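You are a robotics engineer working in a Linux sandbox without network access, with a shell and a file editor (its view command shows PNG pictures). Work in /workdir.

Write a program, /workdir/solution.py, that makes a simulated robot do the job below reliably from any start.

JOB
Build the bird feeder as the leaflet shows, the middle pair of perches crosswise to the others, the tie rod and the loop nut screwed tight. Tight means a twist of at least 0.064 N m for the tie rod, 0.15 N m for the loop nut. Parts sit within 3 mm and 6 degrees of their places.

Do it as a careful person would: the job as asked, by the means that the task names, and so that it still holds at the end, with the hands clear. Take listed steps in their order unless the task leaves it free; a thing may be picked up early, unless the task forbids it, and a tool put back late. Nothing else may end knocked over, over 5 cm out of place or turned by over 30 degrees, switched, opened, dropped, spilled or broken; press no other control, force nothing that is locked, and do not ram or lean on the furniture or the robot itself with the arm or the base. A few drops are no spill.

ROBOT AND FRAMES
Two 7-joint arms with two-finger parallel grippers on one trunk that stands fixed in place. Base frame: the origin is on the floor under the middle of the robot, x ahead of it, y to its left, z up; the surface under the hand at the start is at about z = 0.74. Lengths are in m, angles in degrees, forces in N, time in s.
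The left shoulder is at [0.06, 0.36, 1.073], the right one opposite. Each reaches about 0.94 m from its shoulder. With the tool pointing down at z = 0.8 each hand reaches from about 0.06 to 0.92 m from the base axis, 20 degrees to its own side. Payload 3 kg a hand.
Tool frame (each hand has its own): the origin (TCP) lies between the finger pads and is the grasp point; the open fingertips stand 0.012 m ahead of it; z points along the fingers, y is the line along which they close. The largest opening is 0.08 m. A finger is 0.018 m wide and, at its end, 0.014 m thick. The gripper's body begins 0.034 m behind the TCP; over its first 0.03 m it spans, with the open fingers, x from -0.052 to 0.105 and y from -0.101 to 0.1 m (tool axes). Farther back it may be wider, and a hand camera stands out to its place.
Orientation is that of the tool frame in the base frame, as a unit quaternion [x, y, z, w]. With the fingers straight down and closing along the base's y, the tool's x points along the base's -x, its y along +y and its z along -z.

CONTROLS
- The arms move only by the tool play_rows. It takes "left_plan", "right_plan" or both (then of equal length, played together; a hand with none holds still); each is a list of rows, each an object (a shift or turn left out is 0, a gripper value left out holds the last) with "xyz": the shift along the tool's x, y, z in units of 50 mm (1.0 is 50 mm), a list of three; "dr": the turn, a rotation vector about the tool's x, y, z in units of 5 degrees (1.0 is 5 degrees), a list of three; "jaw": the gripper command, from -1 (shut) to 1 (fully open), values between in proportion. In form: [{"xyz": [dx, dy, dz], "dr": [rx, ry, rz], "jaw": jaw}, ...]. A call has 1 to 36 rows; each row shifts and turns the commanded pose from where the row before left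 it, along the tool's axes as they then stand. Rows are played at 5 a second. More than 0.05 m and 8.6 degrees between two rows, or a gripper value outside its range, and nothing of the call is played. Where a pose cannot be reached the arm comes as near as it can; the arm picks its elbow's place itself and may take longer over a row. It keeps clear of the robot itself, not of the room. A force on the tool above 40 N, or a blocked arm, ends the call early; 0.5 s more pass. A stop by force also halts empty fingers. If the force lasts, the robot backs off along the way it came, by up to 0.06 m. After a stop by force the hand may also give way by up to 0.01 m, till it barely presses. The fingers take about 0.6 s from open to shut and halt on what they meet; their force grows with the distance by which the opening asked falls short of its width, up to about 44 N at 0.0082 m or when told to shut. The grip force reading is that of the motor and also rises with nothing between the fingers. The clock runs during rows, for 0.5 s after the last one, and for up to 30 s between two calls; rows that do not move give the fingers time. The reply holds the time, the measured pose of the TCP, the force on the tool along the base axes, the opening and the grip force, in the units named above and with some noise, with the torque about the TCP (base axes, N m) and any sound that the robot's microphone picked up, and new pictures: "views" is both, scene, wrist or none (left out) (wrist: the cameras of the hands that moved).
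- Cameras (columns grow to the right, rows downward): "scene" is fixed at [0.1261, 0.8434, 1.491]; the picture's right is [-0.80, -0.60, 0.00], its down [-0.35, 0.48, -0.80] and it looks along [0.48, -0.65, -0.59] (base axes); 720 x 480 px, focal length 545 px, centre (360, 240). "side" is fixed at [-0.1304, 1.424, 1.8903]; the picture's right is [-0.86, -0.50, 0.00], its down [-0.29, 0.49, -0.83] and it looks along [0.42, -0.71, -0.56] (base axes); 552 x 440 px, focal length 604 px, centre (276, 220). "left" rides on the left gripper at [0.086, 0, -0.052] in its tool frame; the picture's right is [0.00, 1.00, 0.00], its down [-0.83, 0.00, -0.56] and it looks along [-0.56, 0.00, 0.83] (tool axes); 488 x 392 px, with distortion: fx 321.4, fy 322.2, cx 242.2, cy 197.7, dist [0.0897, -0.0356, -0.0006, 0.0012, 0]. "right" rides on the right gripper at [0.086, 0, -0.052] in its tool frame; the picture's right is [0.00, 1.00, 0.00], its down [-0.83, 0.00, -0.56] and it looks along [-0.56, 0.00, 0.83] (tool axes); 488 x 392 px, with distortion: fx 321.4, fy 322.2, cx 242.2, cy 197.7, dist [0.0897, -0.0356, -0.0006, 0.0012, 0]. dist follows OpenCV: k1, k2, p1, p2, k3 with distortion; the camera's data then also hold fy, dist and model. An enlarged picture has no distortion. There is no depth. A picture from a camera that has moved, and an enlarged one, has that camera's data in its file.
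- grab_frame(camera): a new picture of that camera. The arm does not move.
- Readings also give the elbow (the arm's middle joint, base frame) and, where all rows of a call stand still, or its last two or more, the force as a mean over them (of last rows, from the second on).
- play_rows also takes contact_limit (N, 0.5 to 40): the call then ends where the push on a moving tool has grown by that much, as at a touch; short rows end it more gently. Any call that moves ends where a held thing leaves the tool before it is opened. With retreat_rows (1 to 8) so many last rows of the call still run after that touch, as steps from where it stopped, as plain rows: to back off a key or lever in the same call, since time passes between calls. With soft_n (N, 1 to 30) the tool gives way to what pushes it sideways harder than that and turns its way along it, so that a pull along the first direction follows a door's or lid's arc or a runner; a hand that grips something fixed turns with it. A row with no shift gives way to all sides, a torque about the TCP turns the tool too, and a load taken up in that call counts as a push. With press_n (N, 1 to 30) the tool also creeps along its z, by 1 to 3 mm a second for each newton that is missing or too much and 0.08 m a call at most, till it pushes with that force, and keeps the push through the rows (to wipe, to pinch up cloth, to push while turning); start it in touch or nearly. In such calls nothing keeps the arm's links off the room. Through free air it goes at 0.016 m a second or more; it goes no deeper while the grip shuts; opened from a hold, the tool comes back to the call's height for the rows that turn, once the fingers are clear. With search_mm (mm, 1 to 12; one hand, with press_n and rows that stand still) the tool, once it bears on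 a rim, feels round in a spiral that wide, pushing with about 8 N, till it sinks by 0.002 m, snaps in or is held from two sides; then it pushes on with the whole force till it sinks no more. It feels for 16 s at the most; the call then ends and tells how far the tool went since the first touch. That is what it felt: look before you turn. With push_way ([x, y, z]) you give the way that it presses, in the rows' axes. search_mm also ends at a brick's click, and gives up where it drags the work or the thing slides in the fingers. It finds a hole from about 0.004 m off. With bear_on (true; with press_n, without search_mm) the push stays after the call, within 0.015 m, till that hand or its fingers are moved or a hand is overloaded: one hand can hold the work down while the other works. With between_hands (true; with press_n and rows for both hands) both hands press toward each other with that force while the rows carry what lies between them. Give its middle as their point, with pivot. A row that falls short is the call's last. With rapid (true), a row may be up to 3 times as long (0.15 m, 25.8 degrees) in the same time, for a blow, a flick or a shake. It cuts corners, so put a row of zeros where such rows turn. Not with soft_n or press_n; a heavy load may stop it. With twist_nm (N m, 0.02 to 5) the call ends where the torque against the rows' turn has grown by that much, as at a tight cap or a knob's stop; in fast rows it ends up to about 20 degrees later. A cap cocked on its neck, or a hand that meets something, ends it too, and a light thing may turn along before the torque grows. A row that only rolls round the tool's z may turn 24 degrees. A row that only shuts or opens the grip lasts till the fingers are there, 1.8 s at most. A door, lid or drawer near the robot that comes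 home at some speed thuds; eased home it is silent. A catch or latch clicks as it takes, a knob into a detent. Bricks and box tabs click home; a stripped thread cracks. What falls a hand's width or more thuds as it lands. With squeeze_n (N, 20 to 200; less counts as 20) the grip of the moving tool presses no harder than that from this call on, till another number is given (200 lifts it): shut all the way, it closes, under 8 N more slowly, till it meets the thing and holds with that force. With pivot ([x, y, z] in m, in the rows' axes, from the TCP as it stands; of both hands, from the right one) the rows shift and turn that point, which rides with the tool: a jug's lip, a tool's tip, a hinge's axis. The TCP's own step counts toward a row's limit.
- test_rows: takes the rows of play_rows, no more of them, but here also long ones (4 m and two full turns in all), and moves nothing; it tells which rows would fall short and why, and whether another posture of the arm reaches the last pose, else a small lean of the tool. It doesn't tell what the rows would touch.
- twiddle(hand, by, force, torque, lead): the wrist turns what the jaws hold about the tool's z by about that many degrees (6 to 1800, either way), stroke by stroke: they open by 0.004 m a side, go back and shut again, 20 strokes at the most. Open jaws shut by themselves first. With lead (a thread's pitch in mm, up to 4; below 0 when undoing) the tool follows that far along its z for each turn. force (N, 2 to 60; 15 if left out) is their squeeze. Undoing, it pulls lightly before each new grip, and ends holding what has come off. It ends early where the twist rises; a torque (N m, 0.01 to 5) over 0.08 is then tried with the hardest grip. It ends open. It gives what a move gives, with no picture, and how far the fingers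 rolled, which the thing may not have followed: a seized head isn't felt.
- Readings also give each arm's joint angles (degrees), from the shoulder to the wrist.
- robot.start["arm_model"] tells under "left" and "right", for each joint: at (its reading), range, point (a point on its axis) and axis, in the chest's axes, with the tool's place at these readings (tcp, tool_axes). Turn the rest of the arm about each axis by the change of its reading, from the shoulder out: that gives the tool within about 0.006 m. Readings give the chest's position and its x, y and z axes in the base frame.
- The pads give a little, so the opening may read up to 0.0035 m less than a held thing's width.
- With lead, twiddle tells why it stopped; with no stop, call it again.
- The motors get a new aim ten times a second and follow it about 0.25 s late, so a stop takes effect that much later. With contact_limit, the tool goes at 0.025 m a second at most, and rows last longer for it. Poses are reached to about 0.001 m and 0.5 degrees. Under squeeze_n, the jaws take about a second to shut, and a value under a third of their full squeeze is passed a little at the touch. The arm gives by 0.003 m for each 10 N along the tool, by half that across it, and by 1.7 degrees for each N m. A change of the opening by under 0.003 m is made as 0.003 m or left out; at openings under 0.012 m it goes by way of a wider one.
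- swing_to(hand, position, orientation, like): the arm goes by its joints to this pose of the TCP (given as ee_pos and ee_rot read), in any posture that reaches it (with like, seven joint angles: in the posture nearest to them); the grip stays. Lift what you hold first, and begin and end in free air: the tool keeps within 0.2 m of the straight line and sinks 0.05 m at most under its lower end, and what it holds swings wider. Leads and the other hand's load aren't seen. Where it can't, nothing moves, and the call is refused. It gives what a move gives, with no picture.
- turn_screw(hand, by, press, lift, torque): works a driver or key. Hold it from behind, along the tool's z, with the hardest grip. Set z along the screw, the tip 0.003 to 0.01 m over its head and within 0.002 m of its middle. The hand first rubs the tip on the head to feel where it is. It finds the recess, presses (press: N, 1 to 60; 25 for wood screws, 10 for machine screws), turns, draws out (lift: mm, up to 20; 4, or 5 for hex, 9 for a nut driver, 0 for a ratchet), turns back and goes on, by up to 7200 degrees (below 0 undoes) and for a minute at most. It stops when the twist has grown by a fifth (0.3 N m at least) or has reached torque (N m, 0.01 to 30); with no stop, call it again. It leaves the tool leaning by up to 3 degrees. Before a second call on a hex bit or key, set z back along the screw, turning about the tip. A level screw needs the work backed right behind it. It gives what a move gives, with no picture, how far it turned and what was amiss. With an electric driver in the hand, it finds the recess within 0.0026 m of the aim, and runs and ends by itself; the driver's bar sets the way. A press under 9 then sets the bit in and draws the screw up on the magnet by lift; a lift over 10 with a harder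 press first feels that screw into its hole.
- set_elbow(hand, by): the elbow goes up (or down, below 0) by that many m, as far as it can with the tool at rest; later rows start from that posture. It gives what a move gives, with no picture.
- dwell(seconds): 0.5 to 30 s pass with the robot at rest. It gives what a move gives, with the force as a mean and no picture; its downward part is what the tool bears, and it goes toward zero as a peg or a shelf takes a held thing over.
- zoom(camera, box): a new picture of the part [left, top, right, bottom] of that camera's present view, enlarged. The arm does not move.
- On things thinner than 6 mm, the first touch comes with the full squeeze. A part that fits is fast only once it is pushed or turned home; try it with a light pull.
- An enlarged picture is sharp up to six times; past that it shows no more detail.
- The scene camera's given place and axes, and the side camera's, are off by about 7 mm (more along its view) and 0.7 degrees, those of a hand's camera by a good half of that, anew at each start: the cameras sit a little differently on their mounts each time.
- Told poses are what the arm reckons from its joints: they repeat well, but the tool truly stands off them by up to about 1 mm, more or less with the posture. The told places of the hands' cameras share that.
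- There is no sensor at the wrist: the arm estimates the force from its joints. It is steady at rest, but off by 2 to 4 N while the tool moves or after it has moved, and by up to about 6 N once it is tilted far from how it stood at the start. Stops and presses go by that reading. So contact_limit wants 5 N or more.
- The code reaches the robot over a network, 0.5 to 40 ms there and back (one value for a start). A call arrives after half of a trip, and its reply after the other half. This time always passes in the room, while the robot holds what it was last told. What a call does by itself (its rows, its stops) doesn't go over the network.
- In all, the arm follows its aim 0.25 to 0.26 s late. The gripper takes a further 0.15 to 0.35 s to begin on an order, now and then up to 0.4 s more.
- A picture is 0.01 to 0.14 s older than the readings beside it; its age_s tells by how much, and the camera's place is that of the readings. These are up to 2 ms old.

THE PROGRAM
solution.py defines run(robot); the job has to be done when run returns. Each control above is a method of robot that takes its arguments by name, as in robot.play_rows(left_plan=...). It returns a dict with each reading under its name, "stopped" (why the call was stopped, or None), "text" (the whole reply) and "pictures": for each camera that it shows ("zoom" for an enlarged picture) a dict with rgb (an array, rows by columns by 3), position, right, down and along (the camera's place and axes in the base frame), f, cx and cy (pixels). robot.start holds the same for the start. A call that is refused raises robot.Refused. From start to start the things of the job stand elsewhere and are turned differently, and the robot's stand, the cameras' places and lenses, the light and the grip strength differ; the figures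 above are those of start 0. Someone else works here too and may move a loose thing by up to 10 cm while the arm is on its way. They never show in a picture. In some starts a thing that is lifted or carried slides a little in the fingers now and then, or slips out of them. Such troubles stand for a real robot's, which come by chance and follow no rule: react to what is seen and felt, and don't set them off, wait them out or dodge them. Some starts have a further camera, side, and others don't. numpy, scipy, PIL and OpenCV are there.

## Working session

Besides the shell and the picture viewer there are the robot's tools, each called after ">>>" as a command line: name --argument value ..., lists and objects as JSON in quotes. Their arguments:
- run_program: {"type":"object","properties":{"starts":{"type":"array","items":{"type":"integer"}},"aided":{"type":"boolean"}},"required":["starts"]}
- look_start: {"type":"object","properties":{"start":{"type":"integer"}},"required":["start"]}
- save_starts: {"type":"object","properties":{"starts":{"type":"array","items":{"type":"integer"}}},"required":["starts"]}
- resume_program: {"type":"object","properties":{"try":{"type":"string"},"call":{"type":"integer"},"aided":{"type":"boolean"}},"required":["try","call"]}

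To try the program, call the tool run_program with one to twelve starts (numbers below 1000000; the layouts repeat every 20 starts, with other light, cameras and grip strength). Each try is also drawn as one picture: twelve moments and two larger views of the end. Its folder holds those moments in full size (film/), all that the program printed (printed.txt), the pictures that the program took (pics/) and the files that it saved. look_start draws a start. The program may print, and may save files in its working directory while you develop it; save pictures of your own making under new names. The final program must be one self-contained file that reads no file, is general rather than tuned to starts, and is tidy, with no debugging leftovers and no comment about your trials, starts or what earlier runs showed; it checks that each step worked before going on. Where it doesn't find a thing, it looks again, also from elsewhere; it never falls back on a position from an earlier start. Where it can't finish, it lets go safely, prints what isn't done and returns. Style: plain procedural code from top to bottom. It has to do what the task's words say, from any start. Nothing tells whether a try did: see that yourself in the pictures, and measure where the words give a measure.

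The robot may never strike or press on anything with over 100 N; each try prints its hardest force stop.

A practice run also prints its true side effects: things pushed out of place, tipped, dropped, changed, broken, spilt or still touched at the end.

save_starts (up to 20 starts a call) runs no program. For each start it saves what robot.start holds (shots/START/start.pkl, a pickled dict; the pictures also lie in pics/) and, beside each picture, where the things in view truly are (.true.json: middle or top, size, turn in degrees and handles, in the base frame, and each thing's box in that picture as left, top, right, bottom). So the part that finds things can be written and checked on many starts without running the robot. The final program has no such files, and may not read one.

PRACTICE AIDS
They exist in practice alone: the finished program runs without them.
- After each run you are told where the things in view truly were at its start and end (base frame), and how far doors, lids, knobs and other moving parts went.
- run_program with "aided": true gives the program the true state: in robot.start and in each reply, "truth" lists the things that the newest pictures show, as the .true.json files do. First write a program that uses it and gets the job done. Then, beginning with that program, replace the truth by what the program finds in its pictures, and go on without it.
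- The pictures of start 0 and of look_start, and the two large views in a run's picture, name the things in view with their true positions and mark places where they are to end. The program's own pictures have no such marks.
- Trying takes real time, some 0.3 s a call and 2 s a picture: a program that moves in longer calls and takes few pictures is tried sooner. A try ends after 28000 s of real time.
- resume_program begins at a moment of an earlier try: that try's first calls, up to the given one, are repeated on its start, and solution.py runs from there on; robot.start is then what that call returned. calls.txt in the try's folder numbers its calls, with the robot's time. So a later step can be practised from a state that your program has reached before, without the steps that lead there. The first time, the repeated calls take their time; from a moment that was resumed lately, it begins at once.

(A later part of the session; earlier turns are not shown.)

>>> run_program --starts '[62,82,21,23,25,28,56,74]' --aided true

```text
start 62: the program ran to its end; ended at 1841 s after 1122 calls; force stops 0; side effects: none; picture: runs/032_start62/film.png
truly, at the start (base frame, m): feeder dish middle [0.664, 0.045, 0.75], turned -10.0 degrees; seed cone middle [0.483, 0.389, 0.754], turned -168.0 degrees; port block middle [0.441, 0.234, 0.759], turned 166.0 degrees; perch middle [0.832, 0.036, 0.746], turned 86.0 degrees; perch middle [0.614, -0.125, 0.761], turned 170.0 degrees; seed tube middle [0.785, 0.345, 0.765], turned 77.0 degrees; port block middle [0.655, 0.201, 0.759], turned -90.0 degrees; perch middle [0.607, -0.16, 0.761], turned 170.0 degrees; perch middle [0.601, -0.195, 0.761], turned 170.0 degrees; seed tube middle [0.548, 0.273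, 0.765], turned 133.0 degrees; port block middle [0.491, 0.026, 0.759], turned 66.0 degrees; perch middle [0.595, -0.231, 0.761], turned 170.0 degrees; perch middle [0.616, -0.436, 0.746], turned -13.0 degrees; seed tube middle [0.765, 0.186, 0.765], turned 149.0 degrees; feeder roof middle [0.469, -0.203, 0.76], turned 85.0 degrees; tie rod middle [0.603, -0.316, 0.888], turned -100.0 degrees
truly, at the end (base frame, m): feeder dish middle [0.658, 0.049, 0.75], turned -131.0 degrees; seed cone middle [0.657, 0.048, 0.774], turned -136.0 degrees; port block middle [0.658, 0.049, 0.852], turned 140.0 degrees; perch middle [0.698, 0.095, 0.921], turned 50.0 degrees; perch middle [0.612, 0.088, 0.843], turned 140.0 degrees; seed tube middle [0.658, 0.049, 0.891], turned 140.0 degrees; port block middle [0.658, 0.049, 0.93], turned 50.0 degrees; perch middle [0.705, 0.01, 0.843], turned -40.0 degrees; perch middle [0.619, 0.003, 0.921], turned -130.0 degrees; seed tube middle [0.657, 0.049, 0.813], turned 140.0 degrees; port block middle [0.658, 0.049, 0.774], turned 49.0 degrees; perch middle [0.697, 0.095, 0.765], turned 49.0 degrees; perch middle [0.618, 0.002, 0.765], turned -131.0 degrees; seed tube middle [0.658, 0.049, 0.969], turned -130.0 degrees; feeder roof middle [0.658, 0.049, 1.009], turned -130.0 degrees; tie rod middle [0.658, 0.049, 0.896], turned -41.0 degrees

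start 82: the program ran to its end; ended at 1190 s after 704 calls; force stops 0; side effects: none; picture: runs/032_start82/film.png
truly, at the start (base frame, m): feeder dish middle [0.664, 0.045, 0.75], turned -10.0 degrees; seed cone middle [0.483, 0.389, 0.754], turned -168.0 degrees; port block middle [0.441, 0.234, 0.759], turned 166.0 degrees; perch middle [0.832, 0.036, 0.746], turned 86.0 degrees; perch middle [0.614, -0.125, 0.761], turned 170.0 degrees; seed tube middle [0.785, 0.345, 0.765], turned 77.0 degrees; port block middle [0.655, 0.201, 0.759], turned -90.0 degrees; perch middle [0.607, -0.16, 0.761], turned 170.0 degrees; perch middle [0.601, -0.195, 0.761], turned 170.0 degrees; seed tube middle [0.548, 0.273, 0.765], turned 133.0 degrees; port block middle [0.491, 0.026, 0.759], turned 66.0 degrees; perch middle [0.595, -0.231, 0.761], turned 170.0 degrees; perch middle [0.616, -0.436, 0.746], turned -13.0 degrees; seed tube middle [0.765, 0.186, 0.765], turned 149.0 degrees; feeder roof middle [0.469, -0.203, 0.76], turned 85.0 degrees; tie rod middle [0.603, -0.316, 0.888], turned -100.0 degrees
truly, at the end (base frame, m): feeder dish middle [0.665, 0.165, 0.75], turned 120.0 degrees; seed cone middle [0.665, 0.165, 0.774], turned 160.0 degrees; port block middle [0.664, 0.163, 0.93], turned 120.0 degrees; perch middle [0.85, 0.04, 0.746], turned 99.0 degrees; perch middle [0.634, 0.216, 0.921], turned 120.0 degrees; seed tube middle [0.785, 0.345, 0.765], turned 77.0 degrees; port block middle [0.664, 0.164, 0.852], turned -150.0 degrees; perch middle [0.695, 0.112, 0.765], turned -60.0 degrees; perch middle [0.717, 0.194, 0.843], turned 30.0 degrees; seed tube middle [0.664, 0.164, 0.813], turned 30.0 degrees; port block middle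 [0.665, 0.165, 0.774], turned -60.0 degrees; perch middle [0.611, 0.134, 0.843], turned -150.0 degrees; perch middle [0.634, 0.218, 0.765], turned 120.0 degrees; seed tube middle [0.664, 0.164, 0.891], turned 120.0 degrees; feeder roof middle [0.469, -0.203, 0.76], turned 85.0 degrees; tie rod middle [0.665, 0.165, 0.896], turned -121.0 degrees

start 21: the program ran to its end; ended at 1610 s after 1008 calls; force stops 0; side effects: none; picture: runs/032_start21/film.png
truly, at the start (base frame, m): feeder dish middle [0.61, -0.051, 0.75], turned 107.0 degrees; seed cone middle [0.396, 0.004, 0.754], turned -119.0 degrees; port block middle [0.381, 0.228, 0.759], turned 92.0 degrees; perch middle [0.376, -0.163, 0.746], turned -142.0 degrees; perch middle [0.571, -0.306, 0.761], turned -156.0 degrees; seed tube middle [0.472, 0.264, 0.765], turned 103.0 degrees; port block middle [0.526, 0.134, 0.759], turned -81.0 degrees; perch middle [0.586, -0.339, 0.761], turned -156.0 degrees; perch middle [0.601, -0.372, 0.761], turned -156.0 degrees; seed tube middle [0.514, 0.436, 0.765], turned -81.0 degrees; port block middle [0.651, 0.151, 0.759], turned 10.0 degrees; perch middle [0.615, -0.405, 0.761], turned -156.0 degrees; perch middle [0.63, -0.438, 0.761], turned -156.0 degrees; seed tube middle [0.65, 0.263, 0.765], turned 163.0 degrees; feeder roof middle [0.428, -0.299, 0.76], turned 85.0 degrees; tie rod middle [0.67, -0.471, 0.888], turned -66.0 degrees
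truly, at the end (base frame, m): feeder dish middle [0.615, -0.048, 0.75], turned -165.0 degrees; seed cone middle [0.615, -0.048, 0.774], turned -176.0 degrees; port block middle [0.615, -0.048, 0.774], turned 16.0 degrees; perch middle [0.597, 0.011, 0.843], turned 106.0 degrees; perch middle [0.556, -0.064, 0.765], turned -164.0 degrees; seed tube middle [0.614, -0.047, 0.969], turned 107.0 degrees; port block middle [0.614, -0.047, 0.93], turned 17.0 degrees; perch middle [0.672, -0.03, 0.921], turned 17.0 degrees; perch middle [0.555, -0.064, 0.921], turned -163.0 degrees; seed tube middle [0.614, -0.047, 0.891], turned -74.0 degrees; port block middle [0.614, -0.047, 0.852], turned -74.0 degrees; perch middle [0.673, -0.032, 0.765], turned 16.0 degrees; perch middle [0.631, -0.106, 0.843], turned -74.0 degrees; seed tube middle [0.614, -0.048, 0.813], turned 106.0 degrees; feeder roof middle [0.615, -0.048, 1.009], turned -163.0 degrees; tie rod middle [0.615, -0.048, 0.896], turned -105.0 degrees

start 23: the program ran to its end; ended at 1858 s after 1129 calls; force stops 0; side effects: none; picture: runs/032_start23/film.png
truly, at the start (base frame, m): feeder dish middle [0.466, -0.001, 0.75], turned 169.0 degrees; seed cone middle [0.374, 0.168, 0.754], turned -45.0 degrees; port block middle [0.484, 0.239, 0.759], turned 27.0 degrees; perch middle [0.586, 0.11, 0.746], turned 87.0 degrees; perch middle [0.656, -0.13, 0.761], turned -162.0 degrees; seed tube middle [0.589, 0.207, 0.765], turned -101.0 degrees; port block middle [0.642, -0.014, 0.759], turned -178.0 degrees; perch middle [0.667, -0.164, 0.761], turned -162.0 degrees; perch middle [0.678, -0.198, 0.761], turned -162.0 degrees; seed tube middle [0.43, 0.353, 0.765], turned 59.0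 degrees; port block middle [0.677, 0.18, 0.759], turned -84.0 degrees; perch middle [0.69, -0.232, 0.761], turned -162.0 degrees; perch middle [0.652, -0.294, 0.746], turned -156.0 degrees; seed tube middle [0.713, 0.295, 0.765], turned -68.0 degrees; feeder roof middle [0.503, -0.244, 0.76], turned -160.0 degrees; tie rod middle [0.737, -0.304, 0.888], turned -72.0 degrees
truly, at the end (base frame, m): feeder dish middle [0.463, 0.006, 0.75], turned -176.0 degrees; seed cone middle [0.464, 0.006, 0.774], turned 135.0 degrees; port block middle [0.464, 0.007, 0.852], turned -86.0 degrees; perch middle [0.469, -0.054, 0.843], turned -86.0 degrees; perch middle [0.403, 0.002, 0.765], turned -176.0 degrees; seed tube middle [0.464, 0.006, 0.813], turned 4.0 degrees; port block middle [0.463, 0.006, 0.774], turned -176.0 degrees; perch middle [0.525, 0.012, 0.921], turned 5.0 degrees; perch middle [0.46, 0.067, 0.843], turned 94.0 degrees; seed tube middle [0.464, 0.007, 0.891], turned -86.0 degrees; port block middle [0.464, 0.007, 0.929], turned -175.0 degrees; perch middle [0.403, 0.002, 0.92], turned -175.0 degrees; perch middle [0.524, 0.01, 0.765], turned 4.0 degrees; seed tube middle [0.463, 0.007, 0.968], turned 95.0 degrees; feeder roof middle [0.463, 0.006, 1.008], turned -85.0 degrees; tie rod middle [0.463, 0.006, 0.896], turned 125.0 degrees

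start 25: the program ran to its end; ended at 1452 s after 807 calls; force stops 0; side effects: none; picture: runs/032_start25/film.png
truly, at the start (base frame, m): feeder dish middle [0.519, 0.078, 0.75], turned -178.0 degrees; seed cone middle [0.623, 0.417, 0.754], turned 133.0 degrees; port block middle [0.338, 0.088, 0.759], turned -133.0 degrees; perch middle [0.699, 0.1, 0.746], turned 84.0 degrees; perch middle [0.693, -0.045, 0.761], turned 167.0 degrees; seed tube middle [0.463, 0.385, 0.765], turned -1.0 degrees; port block middle [0.35, 0.215, 0.759], turned -41.0 degrees; perch middle [0.685, -0.08, 0.761], turned 167.0 degrees; perch middle [0.676, -0.115, 0.761], turned 167.0 degrees; seed tube middle [0.739, 0.223, 0.765], turned -32.0 degrees; port block middle [0.553, 0.247, 0.759], turned -47.0 degrees; perch middle [0.668, -0.15, 0.761], turned 167.0 degrees; perch middle [0.536, -0.34, 0.746], turned -128.0 degrees; seed tube middle [0.54, 0.377, 0.765], turned 13.0 degrees; feeder roof middle [0.529, -0.112, 0.76], turned 3.0 degrees; tie rod middle [0.671, -0.235, 0.888], turned -103.0 degrees
truly, at the end (base frame, m): feeder dish middle [0.515, 0.08, 0.75], turned 2.0 degrees; seed cone middle [0.515, 0.08, 0.774], turned 105.0 degrees; port block middle [0.515, 0.08, 0.774], turned 3.0 degrees; perch middle [0.513, 0.14, 0.843], turned 92.0 degrees; perch middle [0.576, 0.082, 0.921], turned 2.0 degrees; seed tube middle [0.515, 0.079, 0.891], turned -88.0 degrees; port block middle [0.515, 0.08, 0.93], turned -178.0 degrees; perch middle [0.657, -0.051, 0.75], turned 54.0 degrees; perch middle [0.576, 0.083, 0.765], turned 3.0 degrees; seed tube middle [0.739, 0.223, 0.765], turned -32.0 degrees; port block middle [0.516, 0.079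, 0.852], turned -88.0 degrees; perch middle [0.518, 0.019, 0.843], turned -88.0 degrees; perch middle [0.455, 0.077, 0.765], turned -177.0 degrees; seed tube middle [0.515, 0.079, 0.813], turned 93.0 degrees; feeder roof middle [0.529, -0.112, 0.76], turned 3.0 degrees; tie rod middle [0.515, 0.08, 0.896], turned -88.0 degrees

start 28: the program ran to its end; ended at 1678 s after 957 calls; force stops 0; side effects: none; picture: runs/032_start28/film.png
truly, at the start (base frame, m): feeder dish middle [0.536, 0.006, 0.75], turned -94.0 degrees; seed cone middle [0.392, 0.416, 0.754], turned -45.0 degrees; port block middle [0.355, 0.032, 0.759], turned 100.0 degrees; perch middle [0.373, -0.103, 0.746], turned 63.0 degrees; perch middle [0.663, -0.111, 0.761], turned -180.0 degrees; seed tube middle [0.445, 0.25, 0.765], turned -152.0 degrees; port block middle [0.328, 0.157, 0.759], turned -11.0 degrees; perch middle [0.663, -0.147, 0.761], turned -180.0 degrees; perch middle [0.663, -0.183, 0.761], turned -180.0 degrees; seed tube middle [0.477, 0.409, 0.765], turned -172.0 degrees; port block middle [0.638, 0.233, 0.759], turned -68.0 degrees; perch middle [0.593, -0.227, 0.75], turned -177.0 degrees; perch middle [0.521, -0.447, 0.746], turned 5.0 degrees; seed tube middle [0.587, 0.336, 0.765], turned -14.0 degrees; feeder roof middle [0.498, -0.176, 0.76], turned 84.0 degrees; tie rod middle [0.685, -0.302, 0.888], turned -90.0 degrees
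truly, at the end (base frame, m): feeder dish middle [0.575, 0.007, 0.75], turned -166.0 degrees; seed cone middle [0.575, 0.007, 0.774], turned 57.0 degrees; port block middle [0.574, 0.009, 0.93], turned -166.0 degrees; perch middle [0.634, 0.022, 0.765], turned 14.0 degrees; perch middle [0.56, 0.068, 0.843], turned 104.0 degrees; seed tube middle [0.575, 0.008, 0.813], turned 104.0 degrees; port block middle [0.575, 0.008, 0.774], turned 14.0 degrees; perch middle [0.589, -0.051, 0.843], turned -76.0 degrees; perch middle [0.516, -0.007, 0.765], turned -166.0 degrees; seed tube middle [0.477, 0.409, 0.765], turned -172.0 degrees; port block middle [0.575, 0.009, 0.852], turned 104.0 degrees; perch middle [0.634, 0.023, 0.921], turned 14.0 degrees; perch middle [0.569, -0.051, 0.757], turned -31.0 degrees; seed tube middle [0.575, 0.009, 0.891], turned 14.0 degrees; feeder roof middle [0.498, -0.176, 0.76], turned 84.0 degrees; tie rod middle [0.575, 0.007, 0.896], turned 45.0 degrees

start 56: the program ran to its end; ended at 1602 s after 923 calls; force stops 0; side effects: none; picture: runs/032_start56/film.png
truly, at the start (base frame, m): feeder dish middle [0.618, 0.103, 0.75], turned -92.0 degrees; seed cone middle [0.493, 0.46, 0.754], turned 15.0 degrees; port block middle [0.461, 0.082, 0.759], turned 144.0 degrees; perch middle [0.809, 0.006, 0.746], turned 36.0 degrees; perch middle [0.63, -0.11, 0.761], turned 170.0 degrees; seed tube middle [0.533, 0.567, 0.765], turned -25.0 degrees; port block middle [0.527, 0.246, 0.759], turned 19.0 degrees; perch middle [0.624, -0.146, 0.761], turned 170.0 degrees; perch middle [0.618, -0.181, 0.761], turned 170.0 degrees; seed tube middle [0.642, 0.514, 0.765], turned 109.0 degrees; port block middle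 [0.463, 0.378, 0.759], turned -12.0 degrees; perch middle [0.612, -0.217, 0.761], turned 170.0 degrees; perch middle [0.606, -0.252, 0.761], turned 170.0 degrees; seed tube middle [0.613, 0.36, 0.765], turned -1.0 degrees; feeder roof middle [0.475, -0.106, 0.76], turned 114.0 degrees; tie rod middle [0.62, -0.302, 0.888], turned -100.0 degrees
truly, at the end (base frame, m): feeder dish middle [0.619, 0.106, 0.75], turned 57.0 degrees; seed cone middle [0.62, 0.107, 0.774], turned -120.0 degrees; port block middle [0.619, 0.107, 0.774], turned -33.0 degrees; perch middle [0.587, 0.153, 0.759], turned -168.0 degrees; perch middle [0.67, 0.074, 0.765], turned -33.0 degrees; seed tube middle [0.618, 0.107, 0.813], turned 57.0 degrees; port block middle [0.618, 0.107, 0.93], turned -32.0 degrees; perch middle [0.669, 0.074, 0.921], turned -32.0 degrees; perch middle [0.651, 0.158, 0.843], turned 57.0 degrees; seed tube middle [0.618, 0.107, 0.891], turned 57.0 degrees; port block middle [0.618, 0.107, 0.852], turned 57.0 degrees; perch middle [0.568, 0.139, 0.765], turned 147.0 degrees; perch middle [0.585, 0.055, 0.843], turned -123.0 degrees; seed tube middle [0.681, 0.293, 0.765], turned 90.0 degrees; feeder roof middle [0.475, -0.106, 0.76], turned 114.0 degrees; tie rod middle [0.619, 0.106, 0.896], turned -123.0 degrees

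start 74: the program ran to its end; ended at 1800 s after 1031 calls; force stops 0; side effects: none; picture: runs/032_start74/film.png
truly, at the start (base frame, m): feeder dish middle [0.411, 0.108, 0.75], turned -90.0 degrees; seed cone middle [0.459, 0.414, 0.754], turned 23.0 degrees; port block middle [0.228, 0.089, 0.759], turned -67.0 degrees; perch middle [0.448, -0.018, 0.746], turned -158.0 degrees; perch middle [0.484, -0.134, 0.761], turned -172.0 degrees; seed tube middle [0.34, 0.417, 0.765], turned 127.0 degrees; port block middle [0.399, 0.267, 0.759], turned -115.0 degrees; perch middle [0.489, -0.17, 0.761], turned -172.0 degrees; perch middle [0.494, -0.206, 0.761], turned -172.0 degrees; seed tube middle [0.299, 0.276, 0.765], turned -51.0 degrees; port block middle [0.368, 0.572, 0.759], turned 119.0 degrees; perch middle [0.499, -0.241, 0.761], turned -172.0 degrees; perch middle [0.504, -0.277, 0.761], turned -172.0 degrees; seed tube middle [0.617, 0.424, 0.765], turned -155.0 degrees; feeder roof middle [0.315, -0.104, 0.76], turned 30.0 degrees; tie rod middle [0.533, -0.32, 0.888], turned -82.0 degrees
truly, at the end (base frame, m): feeder dish middle [0.415, 0.112, 0.75], turned 19.0 degrees; seed cone middle [0.415, 0.112, 0.774], turned 33.0 degrees; port block middle [0.415, 0.113, 0.774], turned 109.0 degrees; perch middle [0.473, 0.133, 0.843], turned 19.0 degrees; perch middle [0.395, 0.171, 0.765], turned 109.0 degrees; seed tube middle [0.415, 0.112, 0.891], turned 109.0 degrees; port block middle [0.415, 0.112, 0.93], turned 109.0 degrees; perch middle [0.435, 0.055, 0.765], turned -71.0 degrees; perch middle [0.462, 0.055, 0.755], turned -67.0 degrees; seed tube middle [0.299, 0.276, 0.765], turned -51.0 degrees; port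 block middle [0.415, 0.113, 0.852], turned 19.0 degrees; perch middle [0.358, 0.093, 0.843], turned -161.0 degrees; perch middle [0.394, 0.169, 0.921], turned 109.0 degrees; seed tube middle [0.415, 0.113, 0.813], turned 19.0 degrees; feeder roof middle [0.315, -0.104, 0.76], turned 30.0 degrees; tie rod middle [0.415, 0.112, 0.896], turned -161.0 degrees
```

```bash
cd /workdir; for r in 62 82 21 23 25 28 56 74; do echo "== $r"; grep -E "PRINT|made way|cut off \[\(|turned" runs/032_start$r/log.txt | cut -c1-130 | uniq -c -f3 | sed 's/^ *//'; done
```

```text
== 62
1 [85s c41 v18]   cut off [('perch', array([0.8286, 0.0167, 0.7515]))]
1 [112s c43 v19]   cut off [('perch', array([0.8303, 0.0149, 0.7512]))]
1 [496s c279 v55]   turned (30,) err [-0.8  1.2  0. ] lean 0.0/0 yaw -65.5/-66.0
1 [716s c429 v90]   turned (180,) err [-0.1  0.3  0. ] lean 0.0/0 yaw 115.5/115.0
1 [922s c578 v126] PRINT Fitting the perch: the perch has slipped out of the fingers.
1 [1162s c726 v157]   turned (180,) err [-0.3  0.5  0. ] lean 0.0/0 yaw -64.1/-65.0
1 [1187s c736 v158] PRINT Fitting the perch: the perch has slipped out of the fingers.
1 [1262s c781 v174] PRINT Fitting the perch: the right hand doesn't see the perch that it is to take.
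2 [1295s c796 v178] PRINT Fitting the perch: the perch can't be fitted as it was held.
1 [1415s c859 v194]   turned (180,) err [0.3 0.1 0. ] lean 0.0/0 yaw 116.6/116.0
1 [1838s c1121 v237] PRINT The feeder is built.
== 82
1 [20s c18 v8] PRINT A view is left out: no arm can be brought there
1 [434s c253 v50]   turned (30,) err [-0.4  1.7  0. ] lean 0.0/0 yaw -61.4/-61.0
1 [669s c415 v87]   turned (180,) err [-0.7  0.5  0. ] lean 0.0/0 yaw 118.8/119.0
1 [894s c578 v121]   turned (0, array([0.  , 0.12])) err [-1.4  1.7  0. ] lean 0.0/0 yaw 118.9/120.0
1 [894s c578 v121]   made way err [-1.   1.4 -0.7] lean 13.1/13 yaw 85.3/86.0
1 [923s c596 v123] PRINT Fitting the perch: the perch has slipped out of the fingers.
1 [975s c625 v134] PRINT Fitting the perch: no hand can get at the perch.
1 [999s c635 v138] PRINT Fitting the perch: the perch isn't where it was seen.
9 [1043s c654 v145] PRINT Fitting the perch: no hand can get at the perch.
1 [1183s c702 v169] PRINT Stopped, as the perch can't be fitted. Not fitted: perch, tube, roof, nut.
== 21
1 [294s c152 v31] PRINT Fitting the cone: the cone has slipped out of the fingers.
1 [437s c243 v53]   turned (150,) err [0.8 0.4 0. ] lean 0.0/0 yaw -156.5/-67.0
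1 [473s c259 v55] PRINT Fitting the perch: TEST DROP.
1 [742s c447 v103]   turned (90,) err [1.7 0.2 0. ] lean 0.0/0 yaw 114.4/-156.0
1 [770s c461 v105] PRINT Fitting the perch: TEST DROP.
1 [1260s c789 v177] PRINT Fitting the perch: the perch doesn't go into its seat.
1 [1607s c1007 v215] PRINT The feeder is built.
== 23
1 [445s c249 v55]   turned (180,) err [0.  0.2 0. ] lean 0.0/0 yaw -135.7/-46.0
1 [476s c264 v57] PRINT Fitting the perch: TEST DROP.
1 [583s c341 v81] PRINT Fitting the tube: the tie rod isn't where it was seen.
1 [668s c390 v93] PRINT Fitting the block: the block has slipped out of the fingers.
1 [832s c496 v125] PRINT Fitting the perch: TEST DROP.
1 [936s c556 v143] PRINT Fitting the perch: the perch isn't where it was seen.
1 [1420s c888 v213] PRINT Fitting the roof: the roof doesn't go into its seat.
2 [1439s c895 v216] PRINT Going by the last look: the roof doesn't sit in the fingers as it should
1 [1463s c904 v217] PRINT Fitting the roof: the roof can't be fitted as it was held.
1 [1558s c966 v228] PRINT Fitting the nut: the nut has slipped out of the fingers.
1 [1854s c1128 v258] PRINT The feeder is built.
== 25
1 [382s c215 v42]   turned (30,) err [0.  0.3 0. ] lean 0.0/0 yaw -44.9/135.0
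1 [455s c265 v53]   turned (180,) err [-0.2 -0.7  0. ] lean 0.0/0 yaw 135.1/-45.0
1 [491s c280 v55] PRINT Fitting the perch: TEST DROP.
1 [741s c451 v100]   turned (90,) err [ 0.5 -0.   0. ] lean 0.0/0 yaw 45.6/-135.0
1 [774s c466 v102] PRINT Fitting the perch: TEST DROP.
1 [866s c526 v118]   turned (180,) err [ 0.6 -0.9  0. ] lean 0.0/0 yaw -132.3/47.0
1 [1027s c637 v145] PRINT Fitting the perch: no hand can get at the perch.
1 [1070s c658 v150]   turned (45, (0.0, 0.0)) err [0.9 0.1 0. ] lean 0.0/0 yaw -178.0/2.0
1 [1070s c658 v150]   made way err [ 0.5  1.  -0.2] lean 179.9/180 yaw -43.1/-45.0
13 [1078s c661 v151] PRINT Fitting the perch: no hand can get at the perch.
1 [1446s c806 v201] PRINT Stopped, as the perch can't be fitted. Not fitted: perch, tube, roof, nut.
== 28
1 [427s c251 v51] PRINT Fitting the perch: TEST DROP.
1 [504s c300 v64] PRINT Watching from elsewhere: the left arm finds no clear way
1 [554s c337 v73] PRINT Fitting the tube: the tube has slipped out of the fingers.
1 [672s c410 v94] PRINT Fitting the block: the block has slipped out of the fingers.
1 [887s c541 v126] PRINT Fitting the perch: TEST DROP.
1 [927s c569 v137] PRINT Fitting the perch: no hand can get at the perch.
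1 [1132s c702 v165]   turned (0, array([0.04, 0.  ])) err [-0.7 -0.1  0. ] lean 0.0/0 yaw -30.8/-121.0
1 [1132s c702 v165]   made way err [-0.7 -0.6  0.1] lean 89.5/90 yaw 143.9/144.0
1 [1232s c769 v179]   turned (45, (0.0, 0.0)) err [-0.5  0.   0. ] lean 0.0/0 yaw -76.0/-166.0
1 [1232s c769 v179]   made way err [ 2.2  1.8 -4.9] lean 90.0/90 yaw -24.9/-31.0
13 [1253s c778 v181] PRINT Fitting the perch: no hand can get at the perch.
1 [1671s c954 v235] PRINT Stopped, as the perch can't be fitted. Not fitted: perch, tube, roof, nut.
== 56
1 [452s c254 v51]   turned (180,) err [1.1 0.9 0. ] lean 0.0/0 yaw 147.0/57.0
1 [486s c270 v53] PRINT Fitting the perch: TEST DROP.
1 [607s c352 v76] PRINT Fitting the tube: the tube doesn't sit in the fingers as it should.
1 [624s c360 v79] PRINT Going by the last look: the tube doesn't sit in the fingers as it should
1 [642s c369 v80] PRINT Fitting the tube: the tube can't be fitted as it was held.
1 [895s c535 v117] PRINT Fitting the perch: the perch can't be fitted as it was held.
1 [929s c554 v122] PRINT Fitting the perch: TEST DROP.
1 [1087s c663 v152] PRINT Fitting the block: the block has slipped out of the fingers.
1 [1225s c749 v175] PRINT Fitting the perch: the perch isn't where it was seen.
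13 [1243s c756 v178] PRINT Fitting the perch: no hand can get at the perch.
1 [1597s c922 v233] PRINT Stopped, as the perch can't be fitted. Not fitted: perch, tube, roof, nut.
== 74
1 [76s c41 v18]   cut off [('block', array([0.2272, 0.0901, 0.7398]))]
1 [102s c45 v19]   cut off [('block', array([0.228 , 0.0893, 0.7401]))]
1 [451s c244 v49] PRINT Fitting the perch: the perch has moved in the fingers, and leaves the arm no room.
1 [482s c260 v53] PRINT Fitting the perch: the perch can't be fitted as it was held.
1 [566s c316 v67]   turned (180,) err [-0.6  0.7  0. ] lean 0.0/0 yaw 153.2/64.0
1 [597s c330 v69] PRINT Fitting the perch: TEST DROP.
1 [969s c573 v128] PRINT Fitting the perch: the perch has slipped out of the fingers.
1 [1077s c636 v146] PRINT Fitting the perch: no hand can get at the perch.
1 [1158s c677 v154] PRINT Fitting the perch: TEST DROP.
1 [1449s c870 v202]   turned (45, (0.0, 0.0)) err [-0.  -0.2  0. ] lean 0.0/0 yaw 109.1/19.0
1 [1449s c870 v202]   made way err [-0.1 -1.6 -1.1] lean 89.8/90 yaw -117.4/-118.0
13 [1459s c874 v203] PRINT Fitting the perch: no hand can get at the perch.
1 [1794s c1030 v255] PRINT Stopped, as the perch can't be fitted. Not fitted: perch, tube, roof, nut.
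```

```bash
cd /workdir && cat vw.py; for r in 25 28 56 74; do grep -E "looked" runs/032_start$r/log.txt | tail -2 | cut -c1-220; done; grep -h -B4 "has slipped" runs/032_*/log.txt | grep -E "\!|slipped|grasp" | cut -c1-150
```

```text
# vw.py run:n[:raw] ... -> v/a.png with model overlays
from dev import *
ims=[]
for a in sys.argv[1:]:
    p=a.split(':'); v=load(p[0],int(p[1]))
    th=[t for t in STATE['things'] if t['kind'] not in('leaflet',)]
    s=690/v['rgb'].shape[1]
    im=cv2.resize(v['rgb'][:,:,::-1].copy(),None,fx=s,fy=s,interpolation=cv2.INTER_CUBIC)
    if len(p)<3:
        for t in th:
            try: pts,_=edge_samples(v,SHAPES[t['kind']],t['pose'],triangles_of(o for o in th if o is not t),count=200)
            except Exception: continue
            for u in project(v,apply(t['pose'],pts))[0]: cv2.circle(im,tuple(np.round(((u+0.5)*s-0.5)*16).astype(int).tolist()),14,(255,0,255),-1,cv2.LINE_AA,4)
    cv2.putText(im,a,(5,18),0,0.55,(255,255,255),2); ims.append(im)
if len(ims)%2 and len(ims)>1: ims.append(ims[0]*0)
cv2.imwrite('v/a.png',np.vstack([np.hstack(ims[i:i+2]) for i in range(0,len(ims),2)]))
[1419s c798 v198]   looked perch [('perch', 0.64, 'err [ 0.6 -0.1  0.2] lean 179.9/180 yaw 54.5/54.0')]
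[1446s c806 v201]   looked perch [('perch', 0.63, 'err [0.8 0.1 0.4] lean 179.8/180 yaw 54.8/54.0')]
[1638s c941 v231]   looked perch [('perch', 0.59, 'err [ 0.3  2.  -5.3] lean 90.0/90 yaw -26.3/-31.0')]
[1662s c949 v234]   looked perch [('perch', 0.54, 'err [ 1.   1.5 -5. ] lean 90.0/90 yaw -26.2/-31.0')]
[1578s c915 v230]   looked perch [('perch', 0.52, 'err [-0.3 -1.4 -6.9] lean 90.1/107 yaw -162.8/-168.0')]
[1597s c922 v233]   looked perch [('perch', 0.49, 'err [ 1.5 -2.6 -7.2] lean 90.1/107 yaw -163.5/-168.0')]
[1778s c1024 v252]   looked perch [('perch', 0.62, 'err [-5.3  0.9 -8.5] lean 12.9/2 yaw -71.5/-67.0')]
[1794s c1030 v255]   looked perch [('perch', 0.58, 'err [-5.2  0.8 -8.5] lean 12.9/2 yaw -71.4/-67.0')]
[286s c151 v31]   ! play_rows stopped in row 17 (right hand): the force on the tool changed by as much as was asked; the heard: thud
[294s c152 v31] PRINT Fitting the cone: the cone has slipped out of the fingers.
[664s c388 v93]   grasp left block 0.058
[664s c389 v93]   ! play_rows stopped in row 9 (left hand): the held thing left the tool; the commanded pose is now the  
[668s c390 v93] PRINT Fitting the block: the block has slipped out of the fingers.
[1549s c961 v227]   grasp right nut 0.0213
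[1554s c965 v228]   ! swing_to stopped (right hand): the held thing left the tool; the commanded pose is now the measured heard: thud
[1558s c966 v228] PRINT Fitting the nut: the nut has slipped out of the fingers.
[549s c336 v73]   ! swing_to stopped (right hand): the held thing left the tool; the commanded pose is now the measured heard: thud
[554s c337 v73] PRINT Fitting the tube: the tube has slipped out of the fingers.
[668s c408 v94]   grasp right block 0.0581
[668s c409 v94]   ! play_rows stopped in row 10 (right hand): the held thing left the tool; the commanded pose is now th 
[672s c410 v94] PRINT Fitting the block: the block has slipped out of the fingers.
[1084s c661 v152]   grasp left block 0.058
[1084s c662 v152]   ! play_rows stopped in row 9 (left hand): the held thing left the tool; the commanded pose is now the  
[1087s c663 v152] PRINT Fitting the block: the block has slipped out of the fingers.
[920s c576 v126]   grasp right perch 0.0132
[920s c577 v126]   ! play_rows stopped in row 5 (right hand): the held thing left the tool; the commanded pose is now the 
[922s c578 v126] PRINT Fitting the perch: the perch has slipped out of the fingers.
[1184s c734 v158]   grasp left perch 0.0132
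[1184s c735 v158]   ! play_rows stopped in row 10 (left hand): the held thing left the tool; the commanded pose is now the 
[1187s c736 v158] PRINT Fitting the perch: the perch has slipped out of the fingers.
[966s c571 v128]   grasp left perch 0.0129
[966s c572 v128]   ! play_rows stopped in row 7 (left hand): the held thing left the tool; the commanded pose is now the  
[969s c573 v128] PRINT Fitting the perch: the perch has slipped out of the fingers.
[920s c594 v123]   grasp right perch 0.0575
[920s c595 v123]   ! play_rows stopped in row 6 (right hand): the held thing left the tool; the commanded pose is now the 
[923s c596 v123] PRINT Fitting the perch: the perch has slipped out of the fingers.grep: warning: stray \ before !
```

```bash
cd /workdir && python3 vw.py 032_start25:201 032_start28:234 032_start56:233 032_start74:255
```

```text
(no output)
```

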